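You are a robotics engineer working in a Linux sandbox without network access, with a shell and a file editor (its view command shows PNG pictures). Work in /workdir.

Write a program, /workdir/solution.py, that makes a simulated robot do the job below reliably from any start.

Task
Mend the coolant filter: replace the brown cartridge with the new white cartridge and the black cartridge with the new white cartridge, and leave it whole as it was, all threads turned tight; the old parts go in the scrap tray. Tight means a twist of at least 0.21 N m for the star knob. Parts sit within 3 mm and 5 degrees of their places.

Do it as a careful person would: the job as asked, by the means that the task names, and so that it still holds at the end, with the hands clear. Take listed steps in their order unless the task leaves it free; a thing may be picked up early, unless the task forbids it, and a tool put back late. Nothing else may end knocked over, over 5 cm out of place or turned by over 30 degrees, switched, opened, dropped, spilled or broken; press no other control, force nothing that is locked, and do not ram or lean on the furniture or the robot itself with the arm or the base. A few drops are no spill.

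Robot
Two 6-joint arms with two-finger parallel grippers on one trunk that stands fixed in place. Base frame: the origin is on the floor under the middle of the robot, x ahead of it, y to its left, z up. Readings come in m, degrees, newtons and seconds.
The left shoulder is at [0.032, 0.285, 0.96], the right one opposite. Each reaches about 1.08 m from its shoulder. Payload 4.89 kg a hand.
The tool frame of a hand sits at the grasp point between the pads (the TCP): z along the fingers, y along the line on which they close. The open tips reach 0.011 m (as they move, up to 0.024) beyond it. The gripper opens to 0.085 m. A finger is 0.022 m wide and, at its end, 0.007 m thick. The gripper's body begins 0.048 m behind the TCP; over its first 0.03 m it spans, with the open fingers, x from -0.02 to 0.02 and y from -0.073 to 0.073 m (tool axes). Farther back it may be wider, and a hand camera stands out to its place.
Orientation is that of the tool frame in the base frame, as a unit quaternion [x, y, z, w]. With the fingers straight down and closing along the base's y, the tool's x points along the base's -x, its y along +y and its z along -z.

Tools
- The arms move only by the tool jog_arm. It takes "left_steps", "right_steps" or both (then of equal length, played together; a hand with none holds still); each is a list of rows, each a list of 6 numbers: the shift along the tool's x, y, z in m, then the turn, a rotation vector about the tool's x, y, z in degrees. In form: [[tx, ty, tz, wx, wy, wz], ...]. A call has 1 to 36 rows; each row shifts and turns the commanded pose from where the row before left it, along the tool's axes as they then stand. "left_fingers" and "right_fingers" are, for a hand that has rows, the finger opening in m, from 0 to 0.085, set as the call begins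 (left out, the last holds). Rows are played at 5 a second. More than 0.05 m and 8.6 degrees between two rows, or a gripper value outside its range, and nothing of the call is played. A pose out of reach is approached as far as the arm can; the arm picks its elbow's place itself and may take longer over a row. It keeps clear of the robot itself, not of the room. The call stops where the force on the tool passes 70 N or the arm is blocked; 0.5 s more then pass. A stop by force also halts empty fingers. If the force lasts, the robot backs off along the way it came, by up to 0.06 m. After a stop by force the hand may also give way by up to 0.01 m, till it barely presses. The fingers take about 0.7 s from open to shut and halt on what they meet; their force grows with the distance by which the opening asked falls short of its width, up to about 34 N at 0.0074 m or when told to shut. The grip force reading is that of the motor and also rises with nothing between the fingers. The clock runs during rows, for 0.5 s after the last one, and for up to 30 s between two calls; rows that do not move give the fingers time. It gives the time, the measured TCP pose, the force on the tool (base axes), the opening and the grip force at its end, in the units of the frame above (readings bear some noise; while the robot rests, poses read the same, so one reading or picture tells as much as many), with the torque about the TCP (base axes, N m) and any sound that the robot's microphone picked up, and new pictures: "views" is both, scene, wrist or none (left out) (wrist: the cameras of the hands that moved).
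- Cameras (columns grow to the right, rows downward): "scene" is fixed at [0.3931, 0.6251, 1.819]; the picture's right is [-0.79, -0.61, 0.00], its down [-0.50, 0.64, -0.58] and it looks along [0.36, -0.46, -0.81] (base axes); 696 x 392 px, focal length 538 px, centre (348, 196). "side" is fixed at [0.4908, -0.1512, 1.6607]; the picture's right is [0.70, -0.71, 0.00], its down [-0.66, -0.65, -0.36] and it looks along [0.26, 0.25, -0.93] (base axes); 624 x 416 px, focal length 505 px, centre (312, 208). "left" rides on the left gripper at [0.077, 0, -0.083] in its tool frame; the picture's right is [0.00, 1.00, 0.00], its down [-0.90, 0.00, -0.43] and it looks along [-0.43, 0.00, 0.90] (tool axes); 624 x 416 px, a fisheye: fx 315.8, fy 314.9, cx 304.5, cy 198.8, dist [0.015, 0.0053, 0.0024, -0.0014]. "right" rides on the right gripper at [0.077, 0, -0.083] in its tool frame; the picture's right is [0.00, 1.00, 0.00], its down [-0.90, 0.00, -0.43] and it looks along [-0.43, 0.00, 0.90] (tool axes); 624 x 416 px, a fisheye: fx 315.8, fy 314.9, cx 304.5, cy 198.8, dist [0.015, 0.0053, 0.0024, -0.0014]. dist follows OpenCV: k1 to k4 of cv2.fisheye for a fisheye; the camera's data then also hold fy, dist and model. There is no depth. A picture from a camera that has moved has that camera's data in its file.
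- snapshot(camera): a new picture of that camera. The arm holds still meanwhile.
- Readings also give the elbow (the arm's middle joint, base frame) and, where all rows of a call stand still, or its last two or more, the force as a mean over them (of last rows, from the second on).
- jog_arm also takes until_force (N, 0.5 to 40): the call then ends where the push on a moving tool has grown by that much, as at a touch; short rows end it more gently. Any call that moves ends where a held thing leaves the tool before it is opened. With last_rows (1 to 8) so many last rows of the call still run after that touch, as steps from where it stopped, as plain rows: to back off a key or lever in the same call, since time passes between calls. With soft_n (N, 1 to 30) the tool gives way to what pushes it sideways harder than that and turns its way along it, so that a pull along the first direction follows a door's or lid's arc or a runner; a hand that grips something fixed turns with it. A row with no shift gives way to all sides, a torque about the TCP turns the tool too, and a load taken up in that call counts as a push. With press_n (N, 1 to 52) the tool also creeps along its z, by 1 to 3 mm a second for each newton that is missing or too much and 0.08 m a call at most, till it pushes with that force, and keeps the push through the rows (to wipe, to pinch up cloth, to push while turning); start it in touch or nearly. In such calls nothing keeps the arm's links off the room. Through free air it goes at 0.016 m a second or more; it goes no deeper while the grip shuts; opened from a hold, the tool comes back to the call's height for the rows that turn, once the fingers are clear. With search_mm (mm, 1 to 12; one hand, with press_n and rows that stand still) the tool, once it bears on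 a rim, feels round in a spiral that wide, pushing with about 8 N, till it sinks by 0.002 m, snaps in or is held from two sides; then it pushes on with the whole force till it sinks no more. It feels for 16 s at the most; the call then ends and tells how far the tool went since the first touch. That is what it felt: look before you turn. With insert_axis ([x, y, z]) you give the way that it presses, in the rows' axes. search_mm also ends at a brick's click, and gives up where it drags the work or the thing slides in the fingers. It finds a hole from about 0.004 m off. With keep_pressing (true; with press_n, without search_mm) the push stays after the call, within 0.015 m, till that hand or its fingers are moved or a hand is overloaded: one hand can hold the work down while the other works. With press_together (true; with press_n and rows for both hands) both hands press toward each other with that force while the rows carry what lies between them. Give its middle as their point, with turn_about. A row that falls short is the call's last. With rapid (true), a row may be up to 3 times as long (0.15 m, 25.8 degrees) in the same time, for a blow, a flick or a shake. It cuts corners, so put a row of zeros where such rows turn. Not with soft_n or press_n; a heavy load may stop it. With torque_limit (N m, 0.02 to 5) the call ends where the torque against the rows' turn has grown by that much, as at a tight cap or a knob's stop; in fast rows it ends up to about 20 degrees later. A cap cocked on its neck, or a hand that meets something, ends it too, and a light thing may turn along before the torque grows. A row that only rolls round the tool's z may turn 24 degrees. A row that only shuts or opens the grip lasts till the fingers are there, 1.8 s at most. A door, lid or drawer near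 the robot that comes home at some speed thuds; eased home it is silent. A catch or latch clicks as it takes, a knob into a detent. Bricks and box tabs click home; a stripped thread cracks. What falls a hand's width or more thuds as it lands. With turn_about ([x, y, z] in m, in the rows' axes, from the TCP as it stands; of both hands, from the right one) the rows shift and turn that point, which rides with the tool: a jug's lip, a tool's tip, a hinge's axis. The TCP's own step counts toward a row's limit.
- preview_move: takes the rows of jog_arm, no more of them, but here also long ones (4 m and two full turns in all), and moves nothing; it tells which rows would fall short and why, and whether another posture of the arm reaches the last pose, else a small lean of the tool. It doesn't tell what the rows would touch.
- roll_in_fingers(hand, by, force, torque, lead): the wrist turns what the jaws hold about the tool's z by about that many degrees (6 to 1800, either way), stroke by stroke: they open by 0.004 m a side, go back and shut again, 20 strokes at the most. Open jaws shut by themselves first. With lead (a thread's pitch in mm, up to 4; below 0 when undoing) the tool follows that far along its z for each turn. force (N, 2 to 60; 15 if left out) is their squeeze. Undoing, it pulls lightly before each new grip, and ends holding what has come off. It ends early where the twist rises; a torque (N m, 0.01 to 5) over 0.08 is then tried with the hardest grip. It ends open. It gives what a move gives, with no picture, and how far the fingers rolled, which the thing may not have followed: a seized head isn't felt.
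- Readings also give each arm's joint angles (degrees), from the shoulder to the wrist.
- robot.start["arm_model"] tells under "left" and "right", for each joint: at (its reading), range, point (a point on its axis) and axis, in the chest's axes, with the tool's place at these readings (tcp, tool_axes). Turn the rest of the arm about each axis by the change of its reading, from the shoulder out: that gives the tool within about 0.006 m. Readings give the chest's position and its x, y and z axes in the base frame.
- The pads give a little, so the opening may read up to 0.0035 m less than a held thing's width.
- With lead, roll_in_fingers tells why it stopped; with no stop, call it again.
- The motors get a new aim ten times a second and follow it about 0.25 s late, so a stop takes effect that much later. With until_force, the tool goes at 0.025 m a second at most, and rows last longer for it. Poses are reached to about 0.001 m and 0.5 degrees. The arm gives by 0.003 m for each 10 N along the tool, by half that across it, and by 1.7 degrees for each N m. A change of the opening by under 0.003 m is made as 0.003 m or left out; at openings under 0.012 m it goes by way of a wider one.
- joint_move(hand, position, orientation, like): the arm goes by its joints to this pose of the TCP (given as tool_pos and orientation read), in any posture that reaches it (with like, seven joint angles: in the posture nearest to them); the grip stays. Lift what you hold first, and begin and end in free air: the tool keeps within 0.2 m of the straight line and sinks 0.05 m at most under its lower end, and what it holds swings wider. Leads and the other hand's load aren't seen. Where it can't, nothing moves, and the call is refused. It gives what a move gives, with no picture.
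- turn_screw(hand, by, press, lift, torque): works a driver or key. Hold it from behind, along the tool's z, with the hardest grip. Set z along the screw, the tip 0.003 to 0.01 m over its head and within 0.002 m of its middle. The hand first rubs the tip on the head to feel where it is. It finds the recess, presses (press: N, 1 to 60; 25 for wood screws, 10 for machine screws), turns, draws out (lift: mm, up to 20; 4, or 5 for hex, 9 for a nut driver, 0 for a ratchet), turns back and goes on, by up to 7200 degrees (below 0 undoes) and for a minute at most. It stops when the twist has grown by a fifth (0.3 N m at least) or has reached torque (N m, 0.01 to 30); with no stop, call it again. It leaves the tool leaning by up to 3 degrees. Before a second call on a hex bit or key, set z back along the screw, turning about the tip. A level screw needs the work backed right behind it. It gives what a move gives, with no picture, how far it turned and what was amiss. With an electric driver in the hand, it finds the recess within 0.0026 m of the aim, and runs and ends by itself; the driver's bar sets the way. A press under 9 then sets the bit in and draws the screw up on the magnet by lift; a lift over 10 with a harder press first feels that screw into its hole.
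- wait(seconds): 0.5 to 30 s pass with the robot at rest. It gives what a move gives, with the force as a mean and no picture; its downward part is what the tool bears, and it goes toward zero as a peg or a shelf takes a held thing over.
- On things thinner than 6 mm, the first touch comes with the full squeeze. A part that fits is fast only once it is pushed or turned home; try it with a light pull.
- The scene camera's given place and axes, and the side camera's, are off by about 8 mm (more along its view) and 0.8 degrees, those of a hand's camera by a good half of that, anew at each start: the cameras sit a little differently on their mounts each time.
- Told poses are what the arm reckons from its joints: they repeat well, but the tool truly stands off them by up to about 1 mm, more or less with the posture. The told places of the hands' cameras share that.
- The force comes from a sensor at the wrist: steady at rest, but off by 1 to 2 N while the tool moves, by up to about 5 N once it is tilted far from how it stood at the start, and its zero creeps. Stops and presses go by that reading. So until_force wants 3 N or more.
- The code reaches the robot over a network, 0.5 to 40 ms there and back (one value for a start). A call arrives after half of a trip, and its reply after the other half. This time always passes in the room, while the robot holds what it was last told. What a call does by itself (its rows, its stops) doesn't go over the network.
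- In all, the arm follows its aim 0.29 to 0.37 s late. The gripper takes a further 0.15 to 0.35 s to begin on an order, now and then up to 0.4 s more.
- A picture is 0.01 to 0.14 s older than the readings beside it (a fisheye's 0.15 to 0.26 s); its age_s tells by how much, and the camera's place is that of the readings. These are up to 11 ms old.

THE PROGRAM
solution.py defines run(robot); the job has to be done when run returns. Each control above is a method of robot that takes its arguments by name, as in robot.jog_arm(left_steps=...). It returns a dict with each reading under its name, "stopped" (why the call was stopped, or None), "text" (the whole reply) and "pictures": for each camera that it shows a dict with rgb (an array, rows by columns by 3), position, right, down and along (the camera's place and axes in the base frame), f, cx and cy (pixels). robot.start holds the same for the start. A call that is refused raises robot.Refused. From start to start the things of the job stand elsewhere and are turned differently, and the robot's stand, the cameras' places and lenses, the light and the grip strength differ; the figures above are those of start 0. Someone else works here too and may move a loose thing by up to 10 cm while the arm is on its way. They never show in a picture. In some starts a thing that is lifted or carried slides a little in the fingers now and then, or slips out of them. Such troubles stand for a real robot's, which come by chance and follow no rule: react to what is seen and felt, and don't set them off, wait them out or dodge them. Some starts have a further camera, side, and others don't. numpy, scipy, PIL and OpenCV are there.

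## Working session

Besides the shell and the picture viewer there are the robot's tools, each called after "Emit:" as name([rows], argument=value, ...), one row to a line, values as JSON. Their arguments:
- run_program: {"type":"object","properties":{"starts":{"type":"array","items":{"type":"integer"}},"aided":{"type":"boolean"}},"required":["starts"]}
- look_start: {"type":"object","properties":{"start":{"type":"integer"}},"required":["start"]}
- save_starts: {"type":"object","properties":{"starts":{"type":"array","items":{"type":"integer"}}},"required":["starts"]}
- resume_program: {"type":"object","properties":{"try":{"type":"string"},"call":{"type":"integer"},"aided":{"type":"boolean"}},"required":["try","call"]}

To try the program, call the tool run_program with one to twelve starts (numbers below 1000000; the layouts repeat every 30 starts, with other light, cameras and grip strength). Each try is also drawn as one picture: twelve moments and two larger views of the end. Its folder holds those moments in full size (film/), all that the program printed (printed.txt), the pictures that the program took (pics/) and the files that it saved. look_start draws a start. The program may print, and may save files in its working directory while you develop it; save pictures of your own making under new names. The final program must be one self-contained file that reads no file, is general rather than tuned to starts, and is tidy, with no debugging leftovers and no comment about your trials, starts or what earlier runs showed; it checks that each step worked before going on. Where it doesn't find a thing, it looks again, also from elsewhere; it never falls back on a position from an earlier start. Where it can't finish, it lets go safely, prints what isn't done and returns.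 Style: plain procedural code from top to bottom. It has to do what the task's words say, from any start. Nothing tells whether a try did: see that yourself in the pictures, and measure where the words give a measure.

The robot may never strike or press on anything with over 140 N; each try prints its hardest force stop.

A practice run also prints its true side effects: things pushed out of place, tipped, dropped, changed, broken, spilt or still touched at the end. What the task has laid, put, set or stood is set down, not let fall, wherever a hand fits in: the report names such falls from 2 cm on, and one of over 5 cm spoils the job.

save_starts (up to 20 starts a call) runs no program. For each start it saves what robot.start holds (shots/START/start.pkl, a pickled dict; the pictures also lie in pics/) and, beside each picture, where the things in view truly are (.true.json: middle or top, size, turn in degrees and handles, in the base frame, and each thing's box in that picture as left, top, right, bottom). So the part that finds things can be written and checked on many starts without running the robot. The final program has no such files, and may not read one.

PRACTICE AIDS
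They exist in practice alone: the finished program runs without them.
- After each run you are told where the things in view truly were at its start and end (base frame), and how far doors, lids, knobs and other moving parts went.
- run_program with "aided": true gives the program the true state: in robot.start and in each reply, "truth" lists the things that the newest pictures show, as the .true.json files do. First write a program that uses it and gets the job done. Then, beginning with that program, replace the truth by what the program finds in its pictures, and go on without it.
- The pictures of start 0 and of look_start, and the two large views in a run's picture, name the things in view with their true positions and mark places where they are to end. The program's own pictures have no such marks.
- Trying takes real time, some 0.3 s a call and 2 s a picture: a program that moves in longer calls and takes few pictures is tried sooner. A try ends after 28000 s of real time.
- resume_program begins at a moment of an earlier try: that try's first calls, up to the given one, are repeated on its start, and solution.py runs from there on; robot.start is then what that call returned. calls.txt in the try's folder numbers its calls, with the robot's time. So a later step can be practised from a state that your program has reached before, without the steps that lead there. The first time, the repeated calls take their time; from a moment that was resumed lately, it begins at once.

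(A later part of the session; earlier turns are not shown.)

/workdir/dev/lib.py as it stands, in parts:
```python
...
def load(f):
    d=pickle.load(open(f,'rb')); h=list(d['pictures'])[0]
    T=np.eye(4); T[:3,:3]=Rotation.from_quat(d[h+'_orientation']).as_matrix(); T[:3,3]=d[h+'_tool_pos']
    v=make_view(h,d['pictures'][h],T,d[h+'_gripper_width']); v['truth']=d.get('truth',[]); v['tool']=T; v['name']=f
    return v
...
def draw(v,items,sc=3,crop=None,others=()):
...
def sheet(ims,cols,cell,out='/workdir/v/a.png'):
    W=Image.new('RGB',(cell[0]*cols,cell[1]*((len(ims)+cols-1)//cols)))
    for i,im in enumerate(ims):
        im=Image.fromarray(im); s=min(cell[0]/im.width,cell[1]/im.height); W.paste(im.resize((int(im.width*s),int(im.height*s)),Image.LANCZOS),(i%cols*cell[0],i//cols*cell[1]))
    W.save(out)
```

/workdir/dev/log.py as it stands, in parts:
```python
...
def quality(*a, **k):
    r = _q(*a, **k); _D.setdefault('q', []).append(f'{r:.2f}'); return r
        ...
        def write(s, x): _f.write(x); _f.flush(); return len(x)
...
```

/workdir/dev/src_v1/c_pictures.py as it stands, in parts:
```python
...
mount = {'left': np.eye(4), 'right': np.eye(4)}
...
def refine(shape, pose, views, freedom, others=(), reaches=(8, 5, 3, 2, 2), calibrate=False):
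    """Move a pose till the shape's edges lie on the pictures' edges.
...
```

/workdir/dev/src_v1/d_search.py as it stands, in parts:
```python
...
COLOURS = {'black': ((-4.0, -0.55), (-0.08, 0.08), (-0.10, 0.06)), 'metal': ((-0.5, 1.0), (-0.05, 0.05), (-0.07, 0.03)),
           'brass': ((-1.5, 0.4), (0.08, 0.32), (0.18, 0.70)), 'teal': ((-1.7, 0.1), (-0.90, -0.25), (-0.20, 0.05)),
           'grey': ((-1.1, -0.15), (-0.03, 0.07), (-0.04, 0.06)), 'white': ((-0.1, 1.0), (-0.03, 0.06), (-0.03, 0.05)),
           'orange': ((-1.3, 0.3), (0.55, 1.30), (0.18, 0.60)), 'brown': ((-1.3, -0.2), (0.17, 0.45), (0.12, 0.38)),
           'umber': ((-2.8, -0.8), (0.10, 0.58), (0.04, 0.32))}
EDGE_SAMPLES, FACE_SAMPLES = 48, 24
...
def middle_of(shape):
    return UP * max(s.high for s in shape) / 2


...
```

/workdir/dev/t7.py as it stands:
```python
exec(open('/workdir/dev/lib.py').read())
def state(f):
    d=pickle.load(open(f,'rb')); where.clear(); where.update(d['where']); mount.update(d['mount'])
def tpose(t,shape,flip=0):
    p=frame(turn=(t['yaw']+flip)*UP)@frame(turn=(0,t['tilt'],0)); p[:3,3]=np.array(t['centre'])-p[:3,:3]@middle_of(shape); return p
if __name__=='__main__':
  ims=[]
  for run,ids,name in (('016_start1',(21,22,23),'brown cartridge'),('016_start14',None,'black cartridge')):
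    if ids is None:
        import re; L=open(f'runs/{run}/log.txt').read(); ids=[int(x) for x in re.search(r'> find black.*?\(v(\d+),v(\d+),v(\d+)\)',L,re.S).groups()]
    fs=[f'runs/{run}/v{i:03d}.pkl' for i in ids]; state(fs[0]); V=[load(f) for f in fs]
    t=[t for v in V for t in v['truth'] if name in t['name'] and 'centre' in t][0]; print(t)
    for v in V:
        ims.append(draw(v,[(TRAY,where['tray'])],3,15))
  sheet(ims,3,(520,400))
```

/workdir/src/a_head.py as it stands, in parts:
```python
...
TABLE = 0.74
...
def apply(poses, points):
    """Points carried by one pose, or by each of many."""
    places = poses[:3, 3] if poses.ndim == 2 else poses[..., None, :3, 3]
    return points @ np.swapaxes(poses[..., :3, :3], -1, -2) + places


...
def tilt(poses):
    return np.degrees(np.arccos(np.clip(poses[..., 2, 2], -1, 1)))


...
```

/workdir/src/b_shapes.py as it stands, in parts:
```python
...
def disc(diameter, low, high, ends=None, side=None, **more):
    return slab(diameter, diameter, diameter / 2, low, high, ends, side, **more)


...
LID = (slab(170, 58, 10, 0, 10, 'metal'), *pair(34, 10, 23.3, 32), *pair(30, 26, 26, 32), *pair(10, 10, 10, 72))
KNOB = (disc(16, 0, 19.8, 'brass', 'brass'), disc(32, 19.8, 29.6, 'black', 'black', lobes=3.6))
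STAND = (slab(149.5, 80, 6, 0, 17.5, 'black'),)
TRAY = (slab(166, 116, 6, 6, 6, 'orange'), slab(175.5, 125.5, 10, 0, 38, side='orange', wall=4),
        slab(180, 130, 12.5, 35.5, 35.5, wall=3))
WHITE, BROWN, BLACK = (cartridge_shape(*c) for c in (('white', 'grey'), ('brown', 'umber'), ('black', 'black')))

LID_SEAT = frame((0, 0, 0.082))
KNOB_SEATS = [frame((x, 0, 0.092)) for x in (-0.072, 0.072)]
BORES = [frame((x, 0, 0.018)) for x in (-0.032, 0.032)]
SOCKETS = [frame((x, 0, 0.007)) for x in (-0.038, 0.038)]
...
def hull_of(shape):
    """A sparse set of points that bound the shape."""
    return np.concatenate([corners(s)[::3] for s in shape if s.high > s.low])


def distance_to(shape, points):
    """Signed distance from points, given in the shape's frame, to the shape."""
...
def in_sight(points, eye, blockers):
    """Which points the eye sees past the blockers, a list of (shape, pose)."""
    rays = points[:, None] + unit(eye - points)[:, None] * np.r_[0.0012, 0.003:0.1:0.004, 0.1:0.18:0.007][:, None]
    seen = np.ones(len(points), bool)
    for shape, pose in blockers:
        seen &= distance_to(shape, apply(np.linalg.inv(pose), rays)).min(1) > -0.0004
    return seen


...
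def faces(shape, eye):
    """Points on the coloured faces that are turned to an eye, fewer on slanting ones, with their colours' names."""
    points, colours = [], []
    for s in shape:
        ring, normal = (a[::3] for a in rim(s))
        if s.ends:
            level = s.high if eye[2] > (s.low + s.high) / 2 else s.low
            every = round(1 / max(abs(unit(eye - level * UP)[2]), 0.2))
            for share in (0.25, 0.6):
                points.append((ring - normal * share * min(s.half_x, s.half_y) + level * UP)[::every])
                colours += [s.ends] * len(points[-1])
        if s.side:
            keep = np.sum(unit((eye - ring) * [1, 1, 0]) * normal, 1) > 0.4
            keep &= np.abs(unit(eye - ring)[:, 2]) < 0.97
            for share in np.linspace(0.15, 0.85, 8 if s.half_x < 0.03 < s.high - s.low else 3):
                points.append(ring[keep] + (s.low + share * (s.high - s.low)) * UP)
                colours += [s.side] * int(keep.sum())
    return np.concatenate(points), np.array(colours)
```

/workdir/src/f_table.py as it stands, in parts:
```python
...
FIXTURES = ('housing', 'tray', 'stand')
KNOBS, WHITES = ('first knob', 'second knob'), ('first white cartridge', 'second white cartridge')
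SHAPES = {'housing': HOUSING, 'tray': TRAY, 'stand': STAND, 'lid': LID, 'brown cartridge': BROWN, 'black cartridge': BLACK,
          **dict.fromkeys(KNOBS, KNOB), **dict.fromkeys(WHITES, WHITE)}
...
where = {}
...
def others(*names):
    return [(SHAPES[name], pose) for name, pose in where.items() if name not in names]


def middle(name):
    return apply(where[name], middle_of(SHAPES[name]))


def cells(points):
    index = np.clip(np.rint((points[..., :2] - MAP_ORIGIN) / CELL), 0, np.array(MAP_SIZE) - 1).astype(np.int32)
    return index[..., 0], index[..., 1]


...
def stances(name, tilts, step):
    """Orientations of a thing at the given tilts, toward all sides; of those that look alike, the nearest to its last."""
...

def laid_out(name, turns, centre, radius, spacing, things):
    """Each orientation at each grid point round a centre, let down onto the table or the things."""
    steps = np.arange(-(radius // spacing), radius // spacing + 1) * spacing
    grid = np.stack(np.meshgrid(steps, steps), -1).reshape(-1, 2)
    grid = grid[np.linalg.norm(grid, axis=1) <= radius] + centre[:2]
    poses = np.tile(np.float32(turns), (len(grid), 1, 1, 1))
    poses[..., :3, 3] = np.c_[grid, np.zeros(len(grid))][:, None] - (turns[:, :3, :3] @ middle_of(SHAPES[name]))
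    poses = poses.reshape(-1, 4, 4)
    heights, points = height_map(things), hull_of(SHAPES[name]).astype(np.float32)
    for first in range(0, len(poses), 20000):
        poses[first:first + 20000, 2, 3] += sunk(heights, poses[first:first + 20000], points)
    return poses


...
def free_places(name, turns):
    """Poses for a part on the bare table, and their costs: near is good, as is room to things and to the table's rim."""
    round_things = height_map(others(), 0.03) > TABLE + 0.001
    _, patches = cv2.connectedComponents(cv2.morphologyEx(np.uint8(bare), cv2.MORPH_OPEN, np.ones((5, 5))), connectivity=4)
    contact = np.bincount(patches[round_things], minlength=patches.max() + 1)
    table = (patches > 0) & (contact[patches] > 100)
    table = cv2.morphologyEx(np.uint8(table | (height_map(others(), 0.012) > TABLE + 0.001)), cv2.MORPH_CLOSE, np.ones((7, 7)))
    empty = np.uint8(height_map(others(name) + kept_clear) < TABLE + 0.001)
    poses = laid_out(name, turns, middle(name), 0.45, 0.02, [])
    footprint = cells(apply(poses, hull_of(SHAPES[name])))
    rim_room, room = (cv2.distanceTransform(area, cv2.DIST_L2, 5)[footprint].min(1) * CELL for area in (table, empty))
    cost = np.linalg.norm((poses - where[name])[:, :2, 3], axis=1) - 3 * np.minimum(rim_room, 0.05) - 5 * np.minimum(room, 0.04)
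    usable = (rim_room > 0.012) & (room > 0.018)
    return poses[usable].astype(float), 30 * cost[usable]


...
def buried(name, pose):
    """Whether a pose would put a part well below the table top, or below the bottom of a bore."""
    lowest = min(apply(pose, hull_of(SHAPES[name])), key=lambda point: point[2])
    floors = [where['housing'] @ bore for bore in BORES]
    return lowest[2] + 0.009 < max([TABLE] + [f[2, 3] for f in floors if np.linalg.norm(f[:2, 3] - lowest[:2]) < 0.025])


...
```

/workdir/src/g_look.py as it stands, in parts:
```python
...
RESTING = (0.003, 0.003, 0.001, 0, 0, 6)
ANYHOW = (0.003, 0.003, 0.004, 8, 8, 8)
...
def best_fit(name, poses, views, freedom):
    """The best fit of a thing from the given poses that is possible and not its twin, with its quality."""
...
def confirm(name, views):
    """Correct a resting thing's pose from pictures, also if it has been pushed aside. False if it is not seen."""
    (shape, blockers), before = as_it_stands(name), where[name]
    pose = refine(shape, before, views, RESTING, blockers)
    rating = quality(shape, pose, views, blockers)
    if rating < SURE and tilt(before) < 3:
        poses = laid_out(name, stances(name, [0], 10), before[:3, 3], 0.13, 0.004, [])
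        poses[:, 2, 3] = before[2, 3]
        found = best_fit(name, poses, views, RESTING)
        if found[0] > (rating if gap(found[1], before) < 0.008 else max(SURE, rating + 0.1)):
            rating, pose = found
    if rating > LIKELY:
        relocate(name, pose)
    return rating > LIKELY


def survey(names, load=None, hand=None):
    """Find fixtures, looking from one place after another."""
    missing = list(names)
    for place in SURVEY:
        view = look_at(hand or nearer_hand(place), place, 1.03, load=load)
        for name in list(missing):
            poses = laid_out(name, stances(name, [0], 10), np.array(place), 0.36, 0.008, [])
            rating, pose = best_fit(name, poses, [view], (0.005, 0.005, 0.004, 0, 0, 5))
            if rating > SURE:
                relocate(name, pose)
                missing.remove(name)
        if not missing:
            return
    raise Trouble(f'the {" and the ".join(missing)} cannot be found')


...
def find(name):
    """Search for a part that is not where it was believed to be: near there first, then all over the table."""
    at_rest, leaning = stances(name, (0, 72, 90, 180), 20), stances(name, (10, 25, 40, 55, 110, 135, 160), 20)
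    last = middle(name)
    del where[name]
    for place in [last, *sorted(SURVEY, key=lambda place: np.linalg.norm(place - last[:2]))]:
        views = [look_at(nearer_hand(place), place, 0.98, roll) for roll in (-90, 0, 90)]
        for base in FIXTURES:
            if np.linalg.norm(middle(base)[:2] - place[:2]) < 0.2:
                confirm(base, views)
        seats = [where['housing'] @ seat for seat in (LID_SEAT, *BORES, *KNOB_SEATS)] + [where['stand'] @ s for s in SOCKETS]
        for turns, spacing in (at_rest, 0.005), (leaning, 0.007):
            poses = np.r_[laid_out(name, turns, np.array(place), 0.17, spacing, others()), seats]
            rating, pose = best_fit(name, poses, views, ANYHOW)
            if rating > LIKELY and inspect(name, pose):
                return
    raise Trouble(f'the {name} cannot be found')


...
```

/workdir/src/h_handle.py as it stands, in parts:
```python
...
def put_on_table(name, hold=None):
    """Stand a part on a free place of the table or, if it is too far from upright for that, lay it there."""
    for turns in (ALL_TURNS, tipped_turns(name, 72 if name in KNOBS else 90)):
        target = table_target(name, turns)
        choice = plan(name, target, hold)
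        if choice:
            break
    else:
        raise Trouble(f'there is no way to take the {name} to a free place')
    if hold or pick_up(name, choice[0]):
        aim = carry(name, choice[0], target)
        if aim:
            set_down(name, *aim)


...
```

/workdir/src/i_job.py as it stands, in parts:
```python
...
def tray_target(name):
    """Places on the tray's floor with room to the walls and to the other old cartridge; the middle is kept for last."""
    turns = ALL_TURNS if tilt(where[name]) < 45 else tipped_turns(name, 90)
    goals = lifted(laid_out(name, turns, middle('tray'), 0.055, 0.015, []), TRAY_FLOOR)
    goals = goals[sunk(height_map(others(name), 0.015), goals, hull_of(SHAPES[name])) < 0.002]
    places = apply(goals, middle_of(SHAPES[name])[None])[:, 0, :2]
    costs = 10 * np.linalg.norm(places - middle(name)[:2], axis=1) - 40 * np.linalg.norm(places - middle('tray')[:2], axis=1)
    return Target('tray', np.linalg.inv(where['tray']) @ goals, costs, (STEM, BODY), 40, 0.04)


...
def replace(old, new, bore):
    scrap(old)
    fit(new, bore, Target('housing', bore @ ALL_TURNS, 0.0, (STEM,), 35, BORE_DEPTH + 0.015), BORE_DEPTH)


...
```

```bash
cd /workdir && python3 - <<'E'
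def sub(p,*prs):
    s=open(p).read()
    for a,b in prs:
        assert a in s,(p,a); s=s.replace(a,b)
    open(p,'w').write(s)
sub('src/b_shapes.py',
("KNOB = (disc(16, 0, 19.8, 'brass', 'brass'), disc(32, 19.8, 29.6, 'black', 'black', lobes=3.6))",
 "KNOB = (disc(16, 0, 19.8, 'brass', 'brass', wall=4), disc(8, 0, 0.01), disc(32, 19.8, 29.6, 'black', 'black', lobes=3.6))"),
("('black', 'black')))","('black', 'soot')))"),
("for share in (0.25, 0.6):","for share in (0.25,) if s.wall else (0.25, 0.6):"),
("""    for shape, pose in blockers:
        seen &= distance_to(shape, apply(np.linalg.inv(pose), rays)).min(1) > -0.0004
""","""    for k, (shape, pose) in enumerate(blockers):
        seen &= distance_to(shape, apply(np.linalg.inv(pose), rays)).min(1) > (0.003 if k and shape == TRAY else -0.0004)
"""),
("past the blockers, a list of (shape, pose).","past the blockers, a list of (shape, pose) that begins with the points' own."))
sub('src/d_search.py',
("'umber': ((-2.8, -0.8), (0.10, 0.58), (0.04, 0.32))}","'umber': ((-2.8, -0.8), (0.10, 0.58), (0.04, 0.32)), 'soot': ((-4.0, -1.0), (-0.08, 0.55), (-0.10, 0.17))}"),
("'brass': ((-1.5, 0.4)","'brass': ((-1.9, 0.4)"))
sub('src/f_table.py',
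('''    """Whether a pose would put a part well below the table top, or below the bottom of a bore."""
    lowest = min(apply(pose, hull_of(SHAPES[name])), key=lambda point: point[2])
    floors = [where['housing'] @ bore for bore in BORES]
    return lowest[2] + 0.009 < max([TABLE] + [f[2, 3] for f in floors if np.linalg.norm(f[:2, 3] - lowest[:2]) < 0.025])
''','''    """Whether a pose would put a part deep into the table or into another thing."""
    points = apply(pose, np.r_[hull_of(SHAPES[name]), [middle_of(SHAPES[name])]])
    for other in where.keys() - {name}:
        local = apply(np.linalg.inv(where[other]), points)
        depth = -distance_to(SHAPES[other], local)
        for hollow in {'housing': BORES, 'stand': SOCKETS}.get(other, ()):
            depth = np.where(np.linalg.norm(local[:, :2] - hollow[:2, 3], axis=1) < 0.025, hollow[2, 3] - local[:, 2], depth)
        if depth.max() > 0.008:
            return True
    return points[:, 2].min() < TABLE - 0.008
'''),
('''def laid_out(name, turns, centre, radius, spacing, things):
    """Each orientation at each grid point round a centre, let down onto the table or the things."""''',
'''def laid_out(name, turns, centre, radius, spacing, things=(), flat=False):
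    """Each orientation at each grid point round a centre, let down onto the things; if flat, onto what is under its middle."""'''),
('''    for first in range(0, len(poses), 20000):
''','''    if flat:
        lowest = apply(turns, points)[..., 2].min(1)
        poses[:, 2, 3] = (heights[cells(grid)][:, None] - lowest).ravel()
        return poses
    for first in range(0, len(poses), 20000):
'''),
("0.45, 0.02, [])","0.45, 0.02)"))
sub('src/g_look.py',
("0.13, 0.004, [])","0.13, 0.004)"),("0.36, 0.008, [])","0.36, 0.008)"),
("stances(name, (0, 72, 90, 180), 20), stances(name, (10, 25, 40, 55, 110, 135, 160), 20)","stances(name, (0, 90, 180), 20), stances(name, (12, 30, 50, 70, 110, 135, 160), 20)"),
("0.17, spacing, others()), seats]","0.17, spacing, others(), turns is at_rest), seats]"))
sub('src/i_job.py',("0.055, 0.015, [])","0.055, 0.015)"))
sub('src/h_handle.py',("72 if name in KNOBS else 90","90"))
E
cat > dev/t12.py <<'E'
# replay find episodes offline
exec(open('/workdir/dev/t7.py').read().split("if __name__")[0])
import re
def episodes(run):
    L=open(f'runs/{run}/log.txt').read()
    fs=sorted(glob.glob(f'runs/{run}/v*.pkl')); ts=[pickle.load(open(f,'rb'))['t'] for f in fs]
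    for m in re.finditer(r'^ *([\d.]+) c\d+ \.* ?> find (.*)$',L,re.M):
        k=next(i for i,t in enumerate(ts) if t>float(m[1])+0.1)
        yield m[2].strip(),fs,k
def truth_of(name,V):
    key='knob' if 'knob' in name else 'white' if 'white' in name else name
    ts=[t for v in V for t in v['truth'] if key in t['name'] and 'centre' in t]
    ts=[t for t in ts if all(np.linalg.norm(middle(o)-t['centre'])>0.015 for o in where if SHAPES[o]==SHAPES[name] and o!=name)]
    return ts[0] if ts else None
def err(name,p,t): return None if t is None else (round(np.linalg.norm(apply(p,middle_of(SHAPES[name]))-t['centre'])*1000),round(tilt(p)),t['tilt'])
if __name__=='__main__':
  for run in sys.argv[1:]:
    for name,fs,k in episodes(run):
        state(fs[k]); V=[load(f) for f in fs[k:k+3]]; t=truth_of(name,V); place=V[1]['tool'][:3,3]
        for base in FIXTURES:
            if np.linalg.norm(middle(base)[:2] - place[:2]) < 0.2: confirm(base, V)
        at_rest, leaning = stances(name, (0, 90, 180), 20), stances(name, (12, 30, 50, 70, 110, 135, 160), 20)
        seats = [where['housing'] @ seat for seat in (LID_SEAT, *BORES, *KNOB_SEATS)] + [where['stand'] @ s for s in SOCKETS]
        out=[]
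        for turns, spacing in (at_rest, 0.005), (leaning, 0.007):
            r,p=best_fit(name,np.r_[laid_out(name, turns, place, 0.17, spacing, others(),turns is at_rest), seats],V,ANYHOW); out.append((round(r,2),err(name,p,t)))
        print(run,name,'dist',None if t is None else round(np.linalg.norm((t['centre']-place)[:2]),2),*out,flush=True)
E
(python3 dev/t12.py 019_start0 019_start2 019_start4 017_start10 > /tmp/a.txt 2>&1 &  python3 dev/t12.py 019_start6 019_start8 019_start9 018_start10 > /tmp/b.txt 2>&1; wait); cat /tmp/a.txt /tmp/b.txt | sed 's/np.float64//g'
```

```text
019_start0 lid dist 0.01 ((0.73), (3, 1, 0)) ((0.73), (3, 1, 0))
019_start0 first white cartridge dist 0.05 ((0.76), (1, 0, 0)) ((0.76), (1, 0, 0))
019_start0 black cartridge dist 0.0 ((0.72), (2, 1, 0)) ((0.73), (2, 1, 0))
019_start2 first knob dist 0.07 ((0.52), (2, 85, 90)) ((0.52), (3, 85, 90))
019_start2 first knob dist 0.0 ((0.52), (1, 70, 74)) ((0.52), (1, 69, 74))
019_start2 second knob dist 0.05 ((0.52), (2, 179, 180)) ((0.55), (1, 179, 180))
019_start4 first knob dist 0.06 ((0.36), (3, 91, 90)) ((0.33), (14, 97, 90))
017_start10 black cartridge dist 0.05 ((0.65), (2, 0, 0)) ((0.65), (2, 1, 0))
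019_start6 brown cartridge dist 0.0 ((0.7), (3, 1, 0)) ((0.72), (3, 3, 0))
019_start6 first white cartridge dist 0.08 ((0.69), (2, 2, 0)) ((0.72), (3, 0, 0))
019_start6 black cartridge dist 0.1 (0.0, (260, 0, 0)) ((0.29), (250, 151, 0))
019_start8 first knob dist 0.19 ((0.27), (132, 14, 180)) ((0.25), (162, 18, 180))
019_start9 first knob dist 0.1 ((0.41), (2, 81, 90)) ((0.49), (1, 94, 90))
019_start9 second knob dist 0.02 ((0.62), (3, 16, 0)) ((0.61), (2, 9, 0))
019_start9 lid dist 0.04 ((0.77), (3, 179, 180)) ((0.78), (3, 178, 180))
018_start10 second knob dist 0.0 ((0.69), (1, 5, 0)) ((0.68), (1, 7, 0))
018_start10 brown cartridge dist 0.0 ((0.12), (45, 176, 0)) ((0.12), (45, 157, 0))
```

```bash
cd /workdir && grep -B9 -A16 "> find brown" runs/018_start10/log.txt | cut -c1-200; echo;  grep -A16 "> find black" runs/019_start6/log.txt | cut -c1-170
```

```text
 366.4 c169  > scrap brown cartridge
 366.4 c169 .  plan brown cartridge T:tray:640 = (r:0.016:[-0.0000 -0.0000 0.0902 y-120.0 t180.0],[0.6204 -0.1186 0.7460 y-45.0 t0.0])  q cpu1.3
 366.4 c169 . > take brown cartridge r:0.016:[-0.0000 -0.0000 0.0902 y-120.0 t180.0]
 374.7 c172 ..  confirm housing (v21) = True [0.6920 0.0949 0.7400 y-32.8 t0.0] ERR [-0.  -0.1  0. ] Ty-33.0 Tt0 q 0.58 cpu0.1
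 374.7 c172 ..  confirm brown cartridge (v21) = True [0.6651 0.1121 0.7575 y-32.8 t0.0] ERR [ 0.1 -0.9 -0.5] Ty-33.0 Tt0 q 0.58 cpu0.0
 378.7 c175 .. r 6 {'until_force': 6} [0.6645 0.1125 0.8474 y-152.9 t179.9] F [0.4, -0.7, 0.9] Tz 0.02 w 0.0401 
 380.2 c176 . < take = True [0.6651 0.1121 0.7575 y-32.8 t0.0] ERR [ 0.1 -0.9 -0.5] Ty-33.0 Tt0 q 0.58 cpu0.3
 383.4 c177 . r 17 {'until_force': 8} [0.6652 0.1130 0.9141 y-152.9 t179.9] F [0.0, -0.6, 0.3] Tz -0.01 w 0.0 stopped in row 14 (right hand): the held thing left the tool; the commanded pose is now th
 383.4 c177 .  lift_clear brown cartridge r:0.016:[-0.0000 -0.0000 0.0902 y-120.0 t180.0] = False [0.6652 0.1132 0.8239 y-32.9 t0.1] ERR [ 0.2  0.1 65.9] Ty-33.0 Tt0 q cpu0.0
 385.9 c179 . > find brown cartridge
 401.6 c186 ..  confirm housing (v22,v23,v24) = True [0.6913 0.0939 0.7400 y-32.7 t0.0] ERR [-0.7 -1.1  0. ] Ty-33.0 Tt0 q 0.65 cpu0.4
 401.6 c186 ..  best_fit brown cartridge <137757> = (0.5946,[0.6704 0.1124 0.7584 y-45.0 t5.0])  q 0.59 0.02 0.22 0.02 cpu3.9
 401.6 c186 .. > inspect brown cartridge [0.6704 0.1124 0.7584 y-45.0 t5.0]
 416.4 c190 ...  best_fit brown cartridge <2000> = (0.4946,[0.6738 0.1186 0.7588 y-51.3 t8.2])  q 0.46 0.49 0.49 cpu0.8
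 416.4 c190 ...  best_fit brown cartridge <2000> = (0.0000,[0.6654 0.1116 0.8217 y-42.3 t170.6])  q 0.45 0.41 0.00 cpu0.3
 416.4 c190 .. < inspect = True [0.6738 0.1186 0.7588 y-51.3 t8.2] ERR [4.  2.2 0.4] Ty-27.0 Tt0 q 0.45 0.41 0.00 cpu1.4
 416.4 c190 .  plan brown cartridge T:tray:640 = (r:0.016:[-0.0000 -0.0000 0.0917 y-105.0 t180.0],[0.6204 -0.1186 0.7460 y-60.0 t0.0])  q cpu1.5
 416.4 c190 . > take brown cartridge r:0.016:[-0.0000 -0.0000 0.0917 y-105.0 t180.0]
 425.8 c193 ..  confirm housing (v27) = True [0.6917 0.0951 0.7400 y-32.8 t0.0] ERR [-0.3  0.1  0. ] Ty-33.0 Tt0 q 0.51 cpu0.1
 425.8 c193 ..  confirm brown cartridge (v27) = True [0.6743 0.1198 0.7588 y-51.7 t8.2] ERR [4.5 3.5 0.4] Ty-27.0 Tt0 q 0.41 cpu0.1
 429.0 c195 .. r 6 {'until_force': 6} [0.6636 0.1123 0.8494 y-156.5 t171.8] F [0.9, -0.2, 0.4] Tz 0.02 w 0.0401 
 430.5 c196 . < take = True [0.6743 0.1198 0.7588 y-51.7 t8.2] ERR [4.5 3.5 0.4] Ty-27.0 Tt0 q 0.41 cpu0.3
 434.5 c197 . r 17 {'until_force': 8} [0.6638 0.1117 0.9342 y-156.5 t171.8] F [1.4, -0.2, -0.5] Tz 0.0 w 0.016 
 434.5 c197 .  lift_clear brown cartridge r:0.016:[-0.0000 -0.0000 0.0917 y-105.0 t180.0] = True [0.6748 0.1189 0.8434 y-51.4 t8.2] ERR [ 4.9  2.7 85. ] Ty-27.0 Tt0 q cpu0.0
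 434.5 c197 . > carry brown cartridge r:0.016:[-0.0000 -0.0000 0.0917 y-105.0 t180.0] T:tray:640
 434.5 c197 ..  plan brown cartridge T:tray:640 = (r:0.016:[-0.0000 -0.0000 0.0917 y-105.0 t180.0],[0.6204 -0.1186 0.7460 y-60.0 t0.0])  q cpu0.0

 538.7 c268 .. > find black cartridge
 550.6 c274 ...  confirm housing (v37,v38,v39) = True [0.6992 0.0358 0.7400 y58.3 t0.0] ERR [-0.8 -0.2  0. ] Ty-121.0 Tt0 q 0.65 cpu0.5
 550.6 c274 ...  confirm tray (v37,v38,v39) = True [0.7360 -0.2008 0.7400 y-5.9 t0.0] ERR [-1.  -0.8  0. ] Ty-96.0 Tt0 q 0.59 cpu0.2
 550.6 c274 ...  best_fit black cartridge <137757> = (0.4872,[0.6784 0.0169 0.7588 y60.5 t6.7])  q 0.28 0.49 0.25 0.25 cpu4.3
 550.6 c274 ... > inspect black cartridge [0.6784 0.0169 0.7588 y60.5 t6.7]
 569.4 c279 ....  best_fit black cartridge <2000> = (0.5666,[0.6841 0.0079 0.7566 y75.4 t1.3])  q 0.52 0.51 0.46 0.41 cpu1.1
 569.4 c279 ....  best_fit black cartridge <2000> = (0.4764,[0.6812 0.0136 0.8258 y72.0 t147.1])  q 0.48 0.44 0.00 0.44 cpu0.4
 569.4 c279 ... < inspect = True [0.6841 0.0079 0.7566 y75.4 t1.3] ERR [ 0.2 -1.1 -1.4] Ty-111.0 Tt0 q 0.48 0.44 0.00 0.44 cpu1.8
 569.4 c279 .  plan black cartridge T:tray:288 = (r:0.016:[-0.0000 0.0000 0.0904 y135.0 t180.0],[0.7810 -0.1858 0.7460 y60.0 t0.0])  q cpu0.6
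 569.4 c279 . > take black cartridge r:0.016:[-0.0000 0.0000 0.0904 y135.0 t180.0]
 578.6 c282 ..  confirm housing (v42) = True [0.6989 0.0357 0.7400 y58.2 t0.0] ERR [-1.1 -0.3  0. ] Ty-121.0 Tt0 q 0.63 cpu0.1
 578.6 c282 ..  confirm black cartridge (v42) = True [0.6844 0.0094 0.7565 y75.1 t1.3] ERR [ 0.5  0.5 -1.5] Ty-111.0 Tt0 q 0.48 cpu0.1
 585.3 c288 .. r 6 {'until_force': 6} [0.6829 0.0098 0.8465 y-150.0 t179.0] F [0.0, 0.4, 0.1] Tz 0.0 w 0.04 
 586.8 c289 . < take = True [0.6844 0.0094 0.7565 y75.1 t1.3] ERR [ 0.5  0.5 -1.5] Ty-111.0 Tt0 q 0.48 cpu0.3
 591.0 c290 . r 17 {'until_force': 8} [0.6834 0.0091 0.9299 y-150.0 t178.9] F [-0.4, 0.1, -1.7] Tz -0.03 w 0.0159 
 591.0 c290 .  lift_clear black cartridge r:0.016:[-0.0000 0.0000 0.0904 y135.0 t180.0] = True [0.6851 0.0090 0.8395 y75.0 t1.1] ERR [ 1.3  0.  81.5] Ty-111.0 Tt0 q cpu0.
 591.0 c290 . > carry black cartridge r:0.016:[-0.0000 0.0000 0.0904 y135.0 t180.0] T:tray:288
```

```bash
cd /workdir && awk '/FORCED DROP/{c++} c==1' runs/019_start2/log.txt | sed -n '9,62p' | cut -c1-215 | grep -v "best_fit\|confirm housing\|confirm stand\|< carry\|> carry"
```

```text
 208.1 c84 .... < inspect = True [0.8130 0.1973 0.7532 y11.6 t86.8] ERR [-0.5  0.3  0.1] Ty28.0 Tt90 q 0.19 0.20 0.14 cpu1.3
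 208.1 c84 . > put_on_table first knob
 208.1 c84 ..  plan first knob T:None:6004 = None  q cpu0.1
 208.1 c84 ..  plan first knob T:None:5571 = (l:0.0277:[-0.0181 0.0000 0.0282 y180.0 t100.0],[0.7322 0.1761 0.7486 y-22.2 t72.0])  q cpu0.1
 208.1 c84 .. > take first knob l:0.0277:[-0.0181 0.0000 0.0282 y180.0 t100.0]
 214.9 c86 ...  confirm first knob (v14) = True [0.8135 0.1972 0.7534 y7.8 t86.8] ERR [-1.  -0.3  0.2] Ty28.0 Tt90 q 0.34 cpu0.0
 218.0 c88 ... l 6 {'until_force': 6} [0.8193 0.1705 0.7724 y113.1 t165.4] F [1.0, 0.4, 0.9] Tz 0.02 w 0.0465 
 220.2 c89 .. < take = True [0.8135 0.1972 0.7534 y7.8 t86.8] ERR [-1.  -0.3  0.2] Ty28.0 Tt90 q 0.34 cpu0.2
 221.5 c90 .. l 3 {'until_force': 8} [0.8191 0.1707 0.7855 y113.2 t165.3] F [1.0, 0.4, -0.1] Tz -0.01 w 0.0293 
 221.5 c90 ..  lift_clear first knob l:0.0277:[-0.0181 0.0000 0.0282 y180.0 t100.0] = True [0.8133 0.1975 0.7663 y7.1 t86.7] ERR [-1.2  0.1 13.2] Ty28.0 Tt90 q cpu0.0
 221.5 c90 ...  plan first knob T:None:5571 = (l:0.0277:[-0.0181 0.0000 0.0282 y180.0 t100.0],[0.7322 0.1761 0.7486 y-22.2 t72.0])  q cpu0.0
 224.8 c92 ...  grip_as_seen first knob l:0.0277:[-0.0181 0.0000 0.0282 y180.0 t100.0] = l:0.0277:[-0.0189 -0.0003 0.0287 y179.8 t100.1] [0.7326 0.1761 0.7682 y-22.9 t71.8] ERR [-1.   0.4  1. ] Ty2.0 Tt77 q 0.27 0.1
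 224.8 c92 .. > set_down first knob l:0.0277:[-0.0189 -0.0003 0.0287 y179.8 t100.1] [0.7322 0.1761 0.7486 y-22.2 t72.0]
 227.3 c94 ... l 10 {'until_force': 4} [0.7393 0.1549 0.7760 y122.2 t164.3] F [1.1, 1.0, 1.4] Tz -0.04 w 0.0293 stopped in row 5 (left hand): the force on the tool changed by as much as was asked; the commanded p
 227.3 c94 ...  lower left 0.0260 = 0.0151  q cpu0.0
 230.6 c97 ...  confirm first knob (v16) = False [0.7322 0.1761 0.7486 y-22.2 t72.0] ERR [0.6 1.3 1.4] Ty4.0 Tt74 q 0.29 cpu0.0
 230.6 c97 ... > find first knob
 241.4 c103 .... > inspect first knob [0.7324 0.1751 0.7472 y-4.4 t70.2]
 257.4 c107 .... < inspect = True [0.7323 0.1753 0.7478 y-2.8 t70.0] ERR [0.2 0.5 1.1] Ty4.0 Tt74 q 0.22 cpu1.0
 257.4 c107 . > put_on_table first knob
 257.4 c107 ..  plan first knob T:None:5714 = (l:0.031:[-0.0120 0.0069 0.0366 y150.0 t130.0],[0.7389 0.1631 0.7400 y-15.0 t0.0])  q cpu0.3
 257.4 c107 .. > take first knob l:0.031:[-0.0120 0.0069 0.0366 y150.0 t130.0]
 263.3 c109 ...  confirm first knob (v22) = True [0.7322 0.1752 0.7479 y-1.0 t70.0] ERR [0.5 0.6 1.2] Ty4.0 Tt74 q 0.45 cpu0.0
 266.3 c111 ... l 6 {'until_force': 6} [0.7477 0.1500 0.7730 y119.8 t159.7] F [0.0, -0.1, 0.9] Tz 0.0 w 0.0505 
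 268.3 c112 .. < take = True [0.7322 0.1752 0.7479 y-1.0 t70.0] ERR [0.5 0.6 1.2] Ty4.0 Tt74 q 0.45 cpu0.2
 269.6 c113 .. l 3 {'until_force': 8} [0.7474 0.1502 0.7868 y119.8 t159.7] F [0.3, -0.3, 0.2] Tz -0.02 w 0.032 
 269.6 c113 ..  lift_clear first knob l:0.031:[-0.0120 0.0069 0.0366 y150.0 t130.0] = True [0.7324 0.1760 0.7615 y-0.5 t70.3] ERR [ 0.7  1.3 14.7] Ty4.0 Tt74 q cpu0.0
 269.6 c113 ...  plan first knob T:None:5714 = (l:0.031:[-0.0120 0.0069 0.0366 y150.0 t130.0],[0.7389 0.1631 0.7400 y-15.0 t0.0])  q cpu0.0
 273.6 c115 ...  grip_as_seen first knob l:0.031:[-0.0120 0.0069 0.0366 y150.0 t130.0] = l:0.031:[-0.0121 0.0067 0.0364 y150.0 t130.0] [0.7389 0.1627 0.7602 y-15.1 t0.1] ERR [-1.1  0.7  0.7] Ty-15.0 Tt3 q 0.32 0.26 
 273.6 c115 .. > set_down first knob l:0.031:[-0.0121 0.0067 0.0364 y150.0 t130.0] [0.7389 0.1631 0.7400 y-15.0 t0.0]
 276.2 c117 ... l 10 {'until_force': 4} [0.7295 0.1728 0.7770 y134.6 t129.9] F [-0.1, 1.5, 0.4] Tz -0.04 w 0.032 stopped in row 5 (left hand): the force on the tool changed by as much as was asked; the commanded p
 276.2 c117 ...  lower left 0.0260 = 0.0144  q cpu0.0
 279.7 c120 ...  confirm first knob (v24) = True [0.7404 0.1631 0.7391 y-78.9 t0.0] ERR [ 1.4  0.1 -0.4] Ty-15.0 Tt0 q 0.33 0.21 0.17 0.16 cpu0.6
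 279.7 c120  > take_off second knob
 279.7 c120 . > take second knob r:0.0277:[-0.0000 0.0000 0.0406 y120.0 t180.0]
 289.0 c123 ..  confirm second knob (v25) = True [0.8802 -0.0364 0.8319 y-70.2 t0.0] ERR [ 1.2 -0.4 -0.6] Ty-70.0 Tt0 q 0.61 cpu0.0
 292.2 c125 .. r 6 {'until_force': 6} [0.8800 -0.0367 0.8726 y50.1 t179.7] F [0.0, 0.2, 0.3] Tz 0.0 w 0.0465 
 293.7 c126 . < take = True [0.8802 -0.0364 0.8319 y-70.2 t0.0] ERR [ 1.2 -0.4 -0.6] Ty-70.0 Tt0 q 0.61 cpu0.4
 293.7 c126 . > run_up second knob r:0.0277:[-0.0000 0.0000 0.0406 y120.0 t180.0]
 294.7 c127 ..  pull right = -0.5400  q cpu0.0
 300.7 c130 ..  pull right = 6.4000  q cpu0.0
 307.1 c133 ..  pull right = -0.1600  q cpu0.0
```

```bash
cd /workdir && cat > dev/t11.py <<'E'
exec(open('/workdir/dev/t7.py').read().split("if __name__")[0])
ims=[]
for f,g in ((14,14),(16,22),(22,22),(24,25),(25,25),(21,22)):
    state(f'runs/019_start2/v{g:03d}.pkl'); v=load(f'runs/019_start2/v{f:03d}.pkl'); n='second knob' if f==25 else 'first knob'
    p=refine(KNOB,where[n],[v],ANYHOW if f not in (24,25) else RESTING,others(n)); print(f,quality(KNOB,p,[v],others(n)).round(2),tilt(p))
    ims.append(draw(v,[(KNOB,p)],7,12))
sheet(ims,3,(480,420))
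E
python3 dev/t11.py
```

```text
14 0.39 90.66564477016404
16 0.4 74.88765834623216
22 0.53 68.99359496774827
24 0.33 1.4787793334710982e-06
25 0.61 8.537736462515939e-07
21 0.48 69.75306793617762
```

View /workdir/v/a.png

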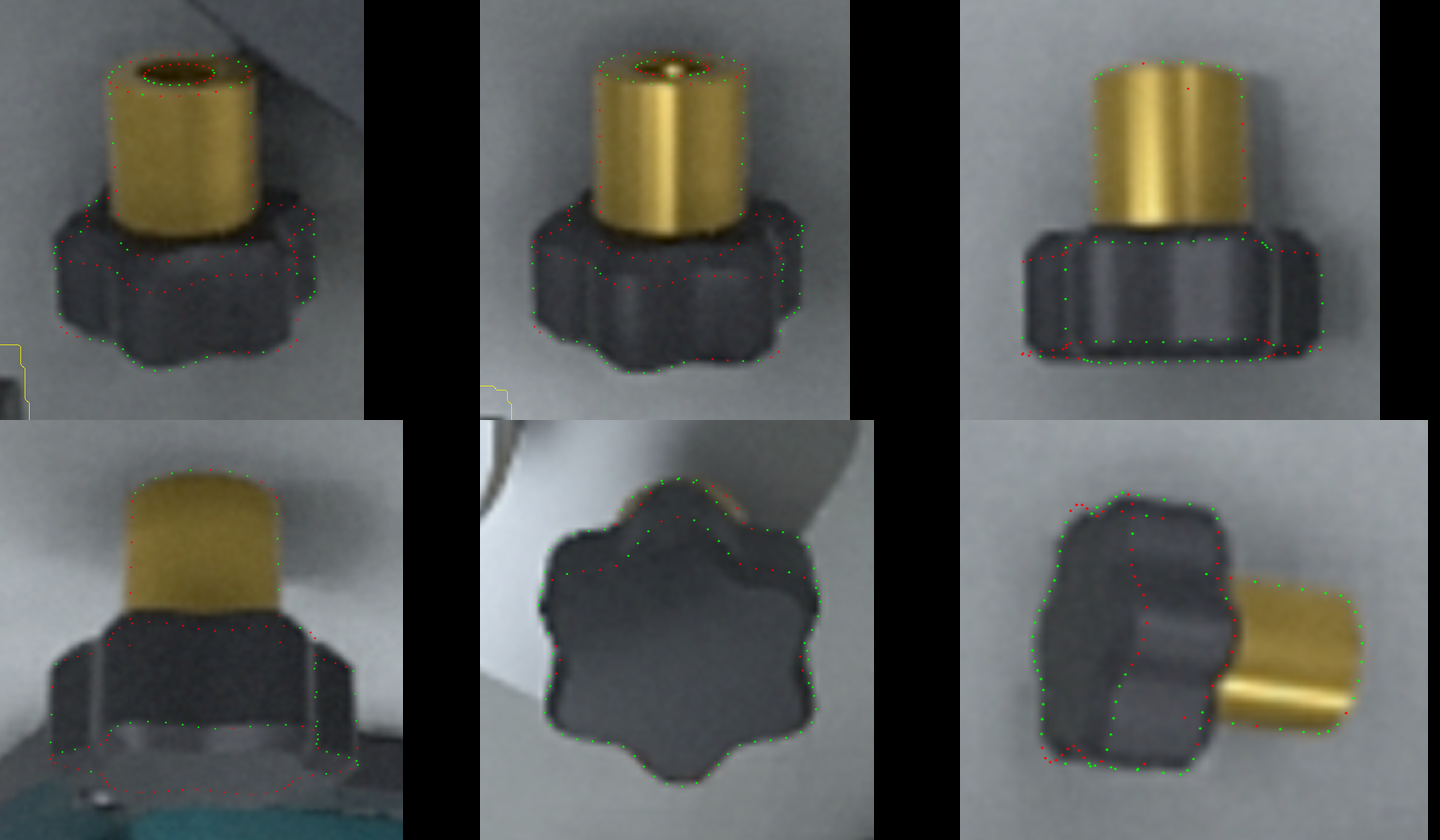

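```bash
cd /workdir && cat > dev/t13.py <<'E'
exec(open('/workdir/dev/t7.py').read().split("if __name__")[0])
C=[]
for run,f,g,n in [('019_start2',14,14,1),('019_start2',16,22,1),('019_start2',22,22,1),('019_start2',24,25,1),('019_start2',25,25,2),('019_start2',21,22,1),('019_start2',20,22,1),('019_start2',12,14,1),('019_start2',13,14,1),('018_start5',33,33,1),('018_start5',36,36,2),('018_start5',34,34,1),('018_start5',37,37,2),('018_start1',34,34,1)]:
    state(f'runs/{run}/v{g:03d}.pkl'); v=load(f'runs/{run}/v{f:03d}.pkl'); n=KNOBS[n-1]
    C.append((v,refine(KNOB,where[n],[v],ANYHOW if tilt(where[n])>20 else RESTING,others(n)),others(n),dict(mount)))
def mk(lo,hi,D=32,lob=3.6,d=16,extra=()): return (disc(d, 0, lo, 'brass', 'brass', wall=4), disc(8, 0, 0.01), disc(D, lo, hi, 'black', 'black', lobes=lob),*extra)
for nm,K in {'cur':mk(19.8,29.6),'19-30':mk(19,30),'18.5-30':mk(18.5,30),'18.5-30.5':mk(18.5,30.5,31.5),'19-30,31.5':mk(19,30,31.5),'19-30 lob3':mk(19,30,31.6,3.0),'19-30 d16.3':mk(19,30,31.6,3.3,16.4),'18-31':mk(18,31,31,3.3)}.items():
    q=[]
    for v,p,o,m in C:
        mount.update(m); p2=refine(K,p,[v],ANYHOW if tilt(p)>20 else (0.003,0.003,0.002,0,0,6),o); q.append(quality(K,p2,[v],o))
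    print(nm,np.round(q,2),np.mean(q).round(3))
E
python3 dev/t13.py
```

```text
cur [0.42 0.4  0.53 0.33 0.6  0.48 0.45 0.48 0.48 0.58 0.57 0.57 0.55 0.53] 0.498
19-30 [0.46 0.47 0.55 0.39 0.61 0.55 0.51 0.46 0.51 0.59 0.59 0.52 0.51 0.52] 0.518
18.5-30 [0.46 0.46 0.53 0.4  0.59 0.55 0.5  0.44 0.54 0.58 0.58 0.46 0.46 0.5 ] 0.504
18.5-30.5 [0.47 0.45 0.58 0.31 0.56 0.54 0.51 0.38 0.58 0.52 0.54 0.45 0.47 0.5 ] 0.49
19-30,31.5 [0.48 0.48 0.56 0.38 0.59 0.55 0.53 0.49 0.52 0.56 0.57 0.53 0.51 0.52] 0.518
19-30 lob3 [0.46 0.46 0.55 0.4  0.64 0.6  0.52 0.49 0.51 0.64 0.6  0.55 0.57 0.59] 0.542
19-30 d16.3 [0.48 0.48 0.54 0.38 0.63 0.58 0.53 0.48 0.5  0.6  0.59 0.57 0.56 0.56] 0.534
18-31 [0.39 0.41 0.6  0.41 0.51 0.5  0.43 0.41 0.62 0.49 0.5  0.39 0.42 0.49] 0.469
```

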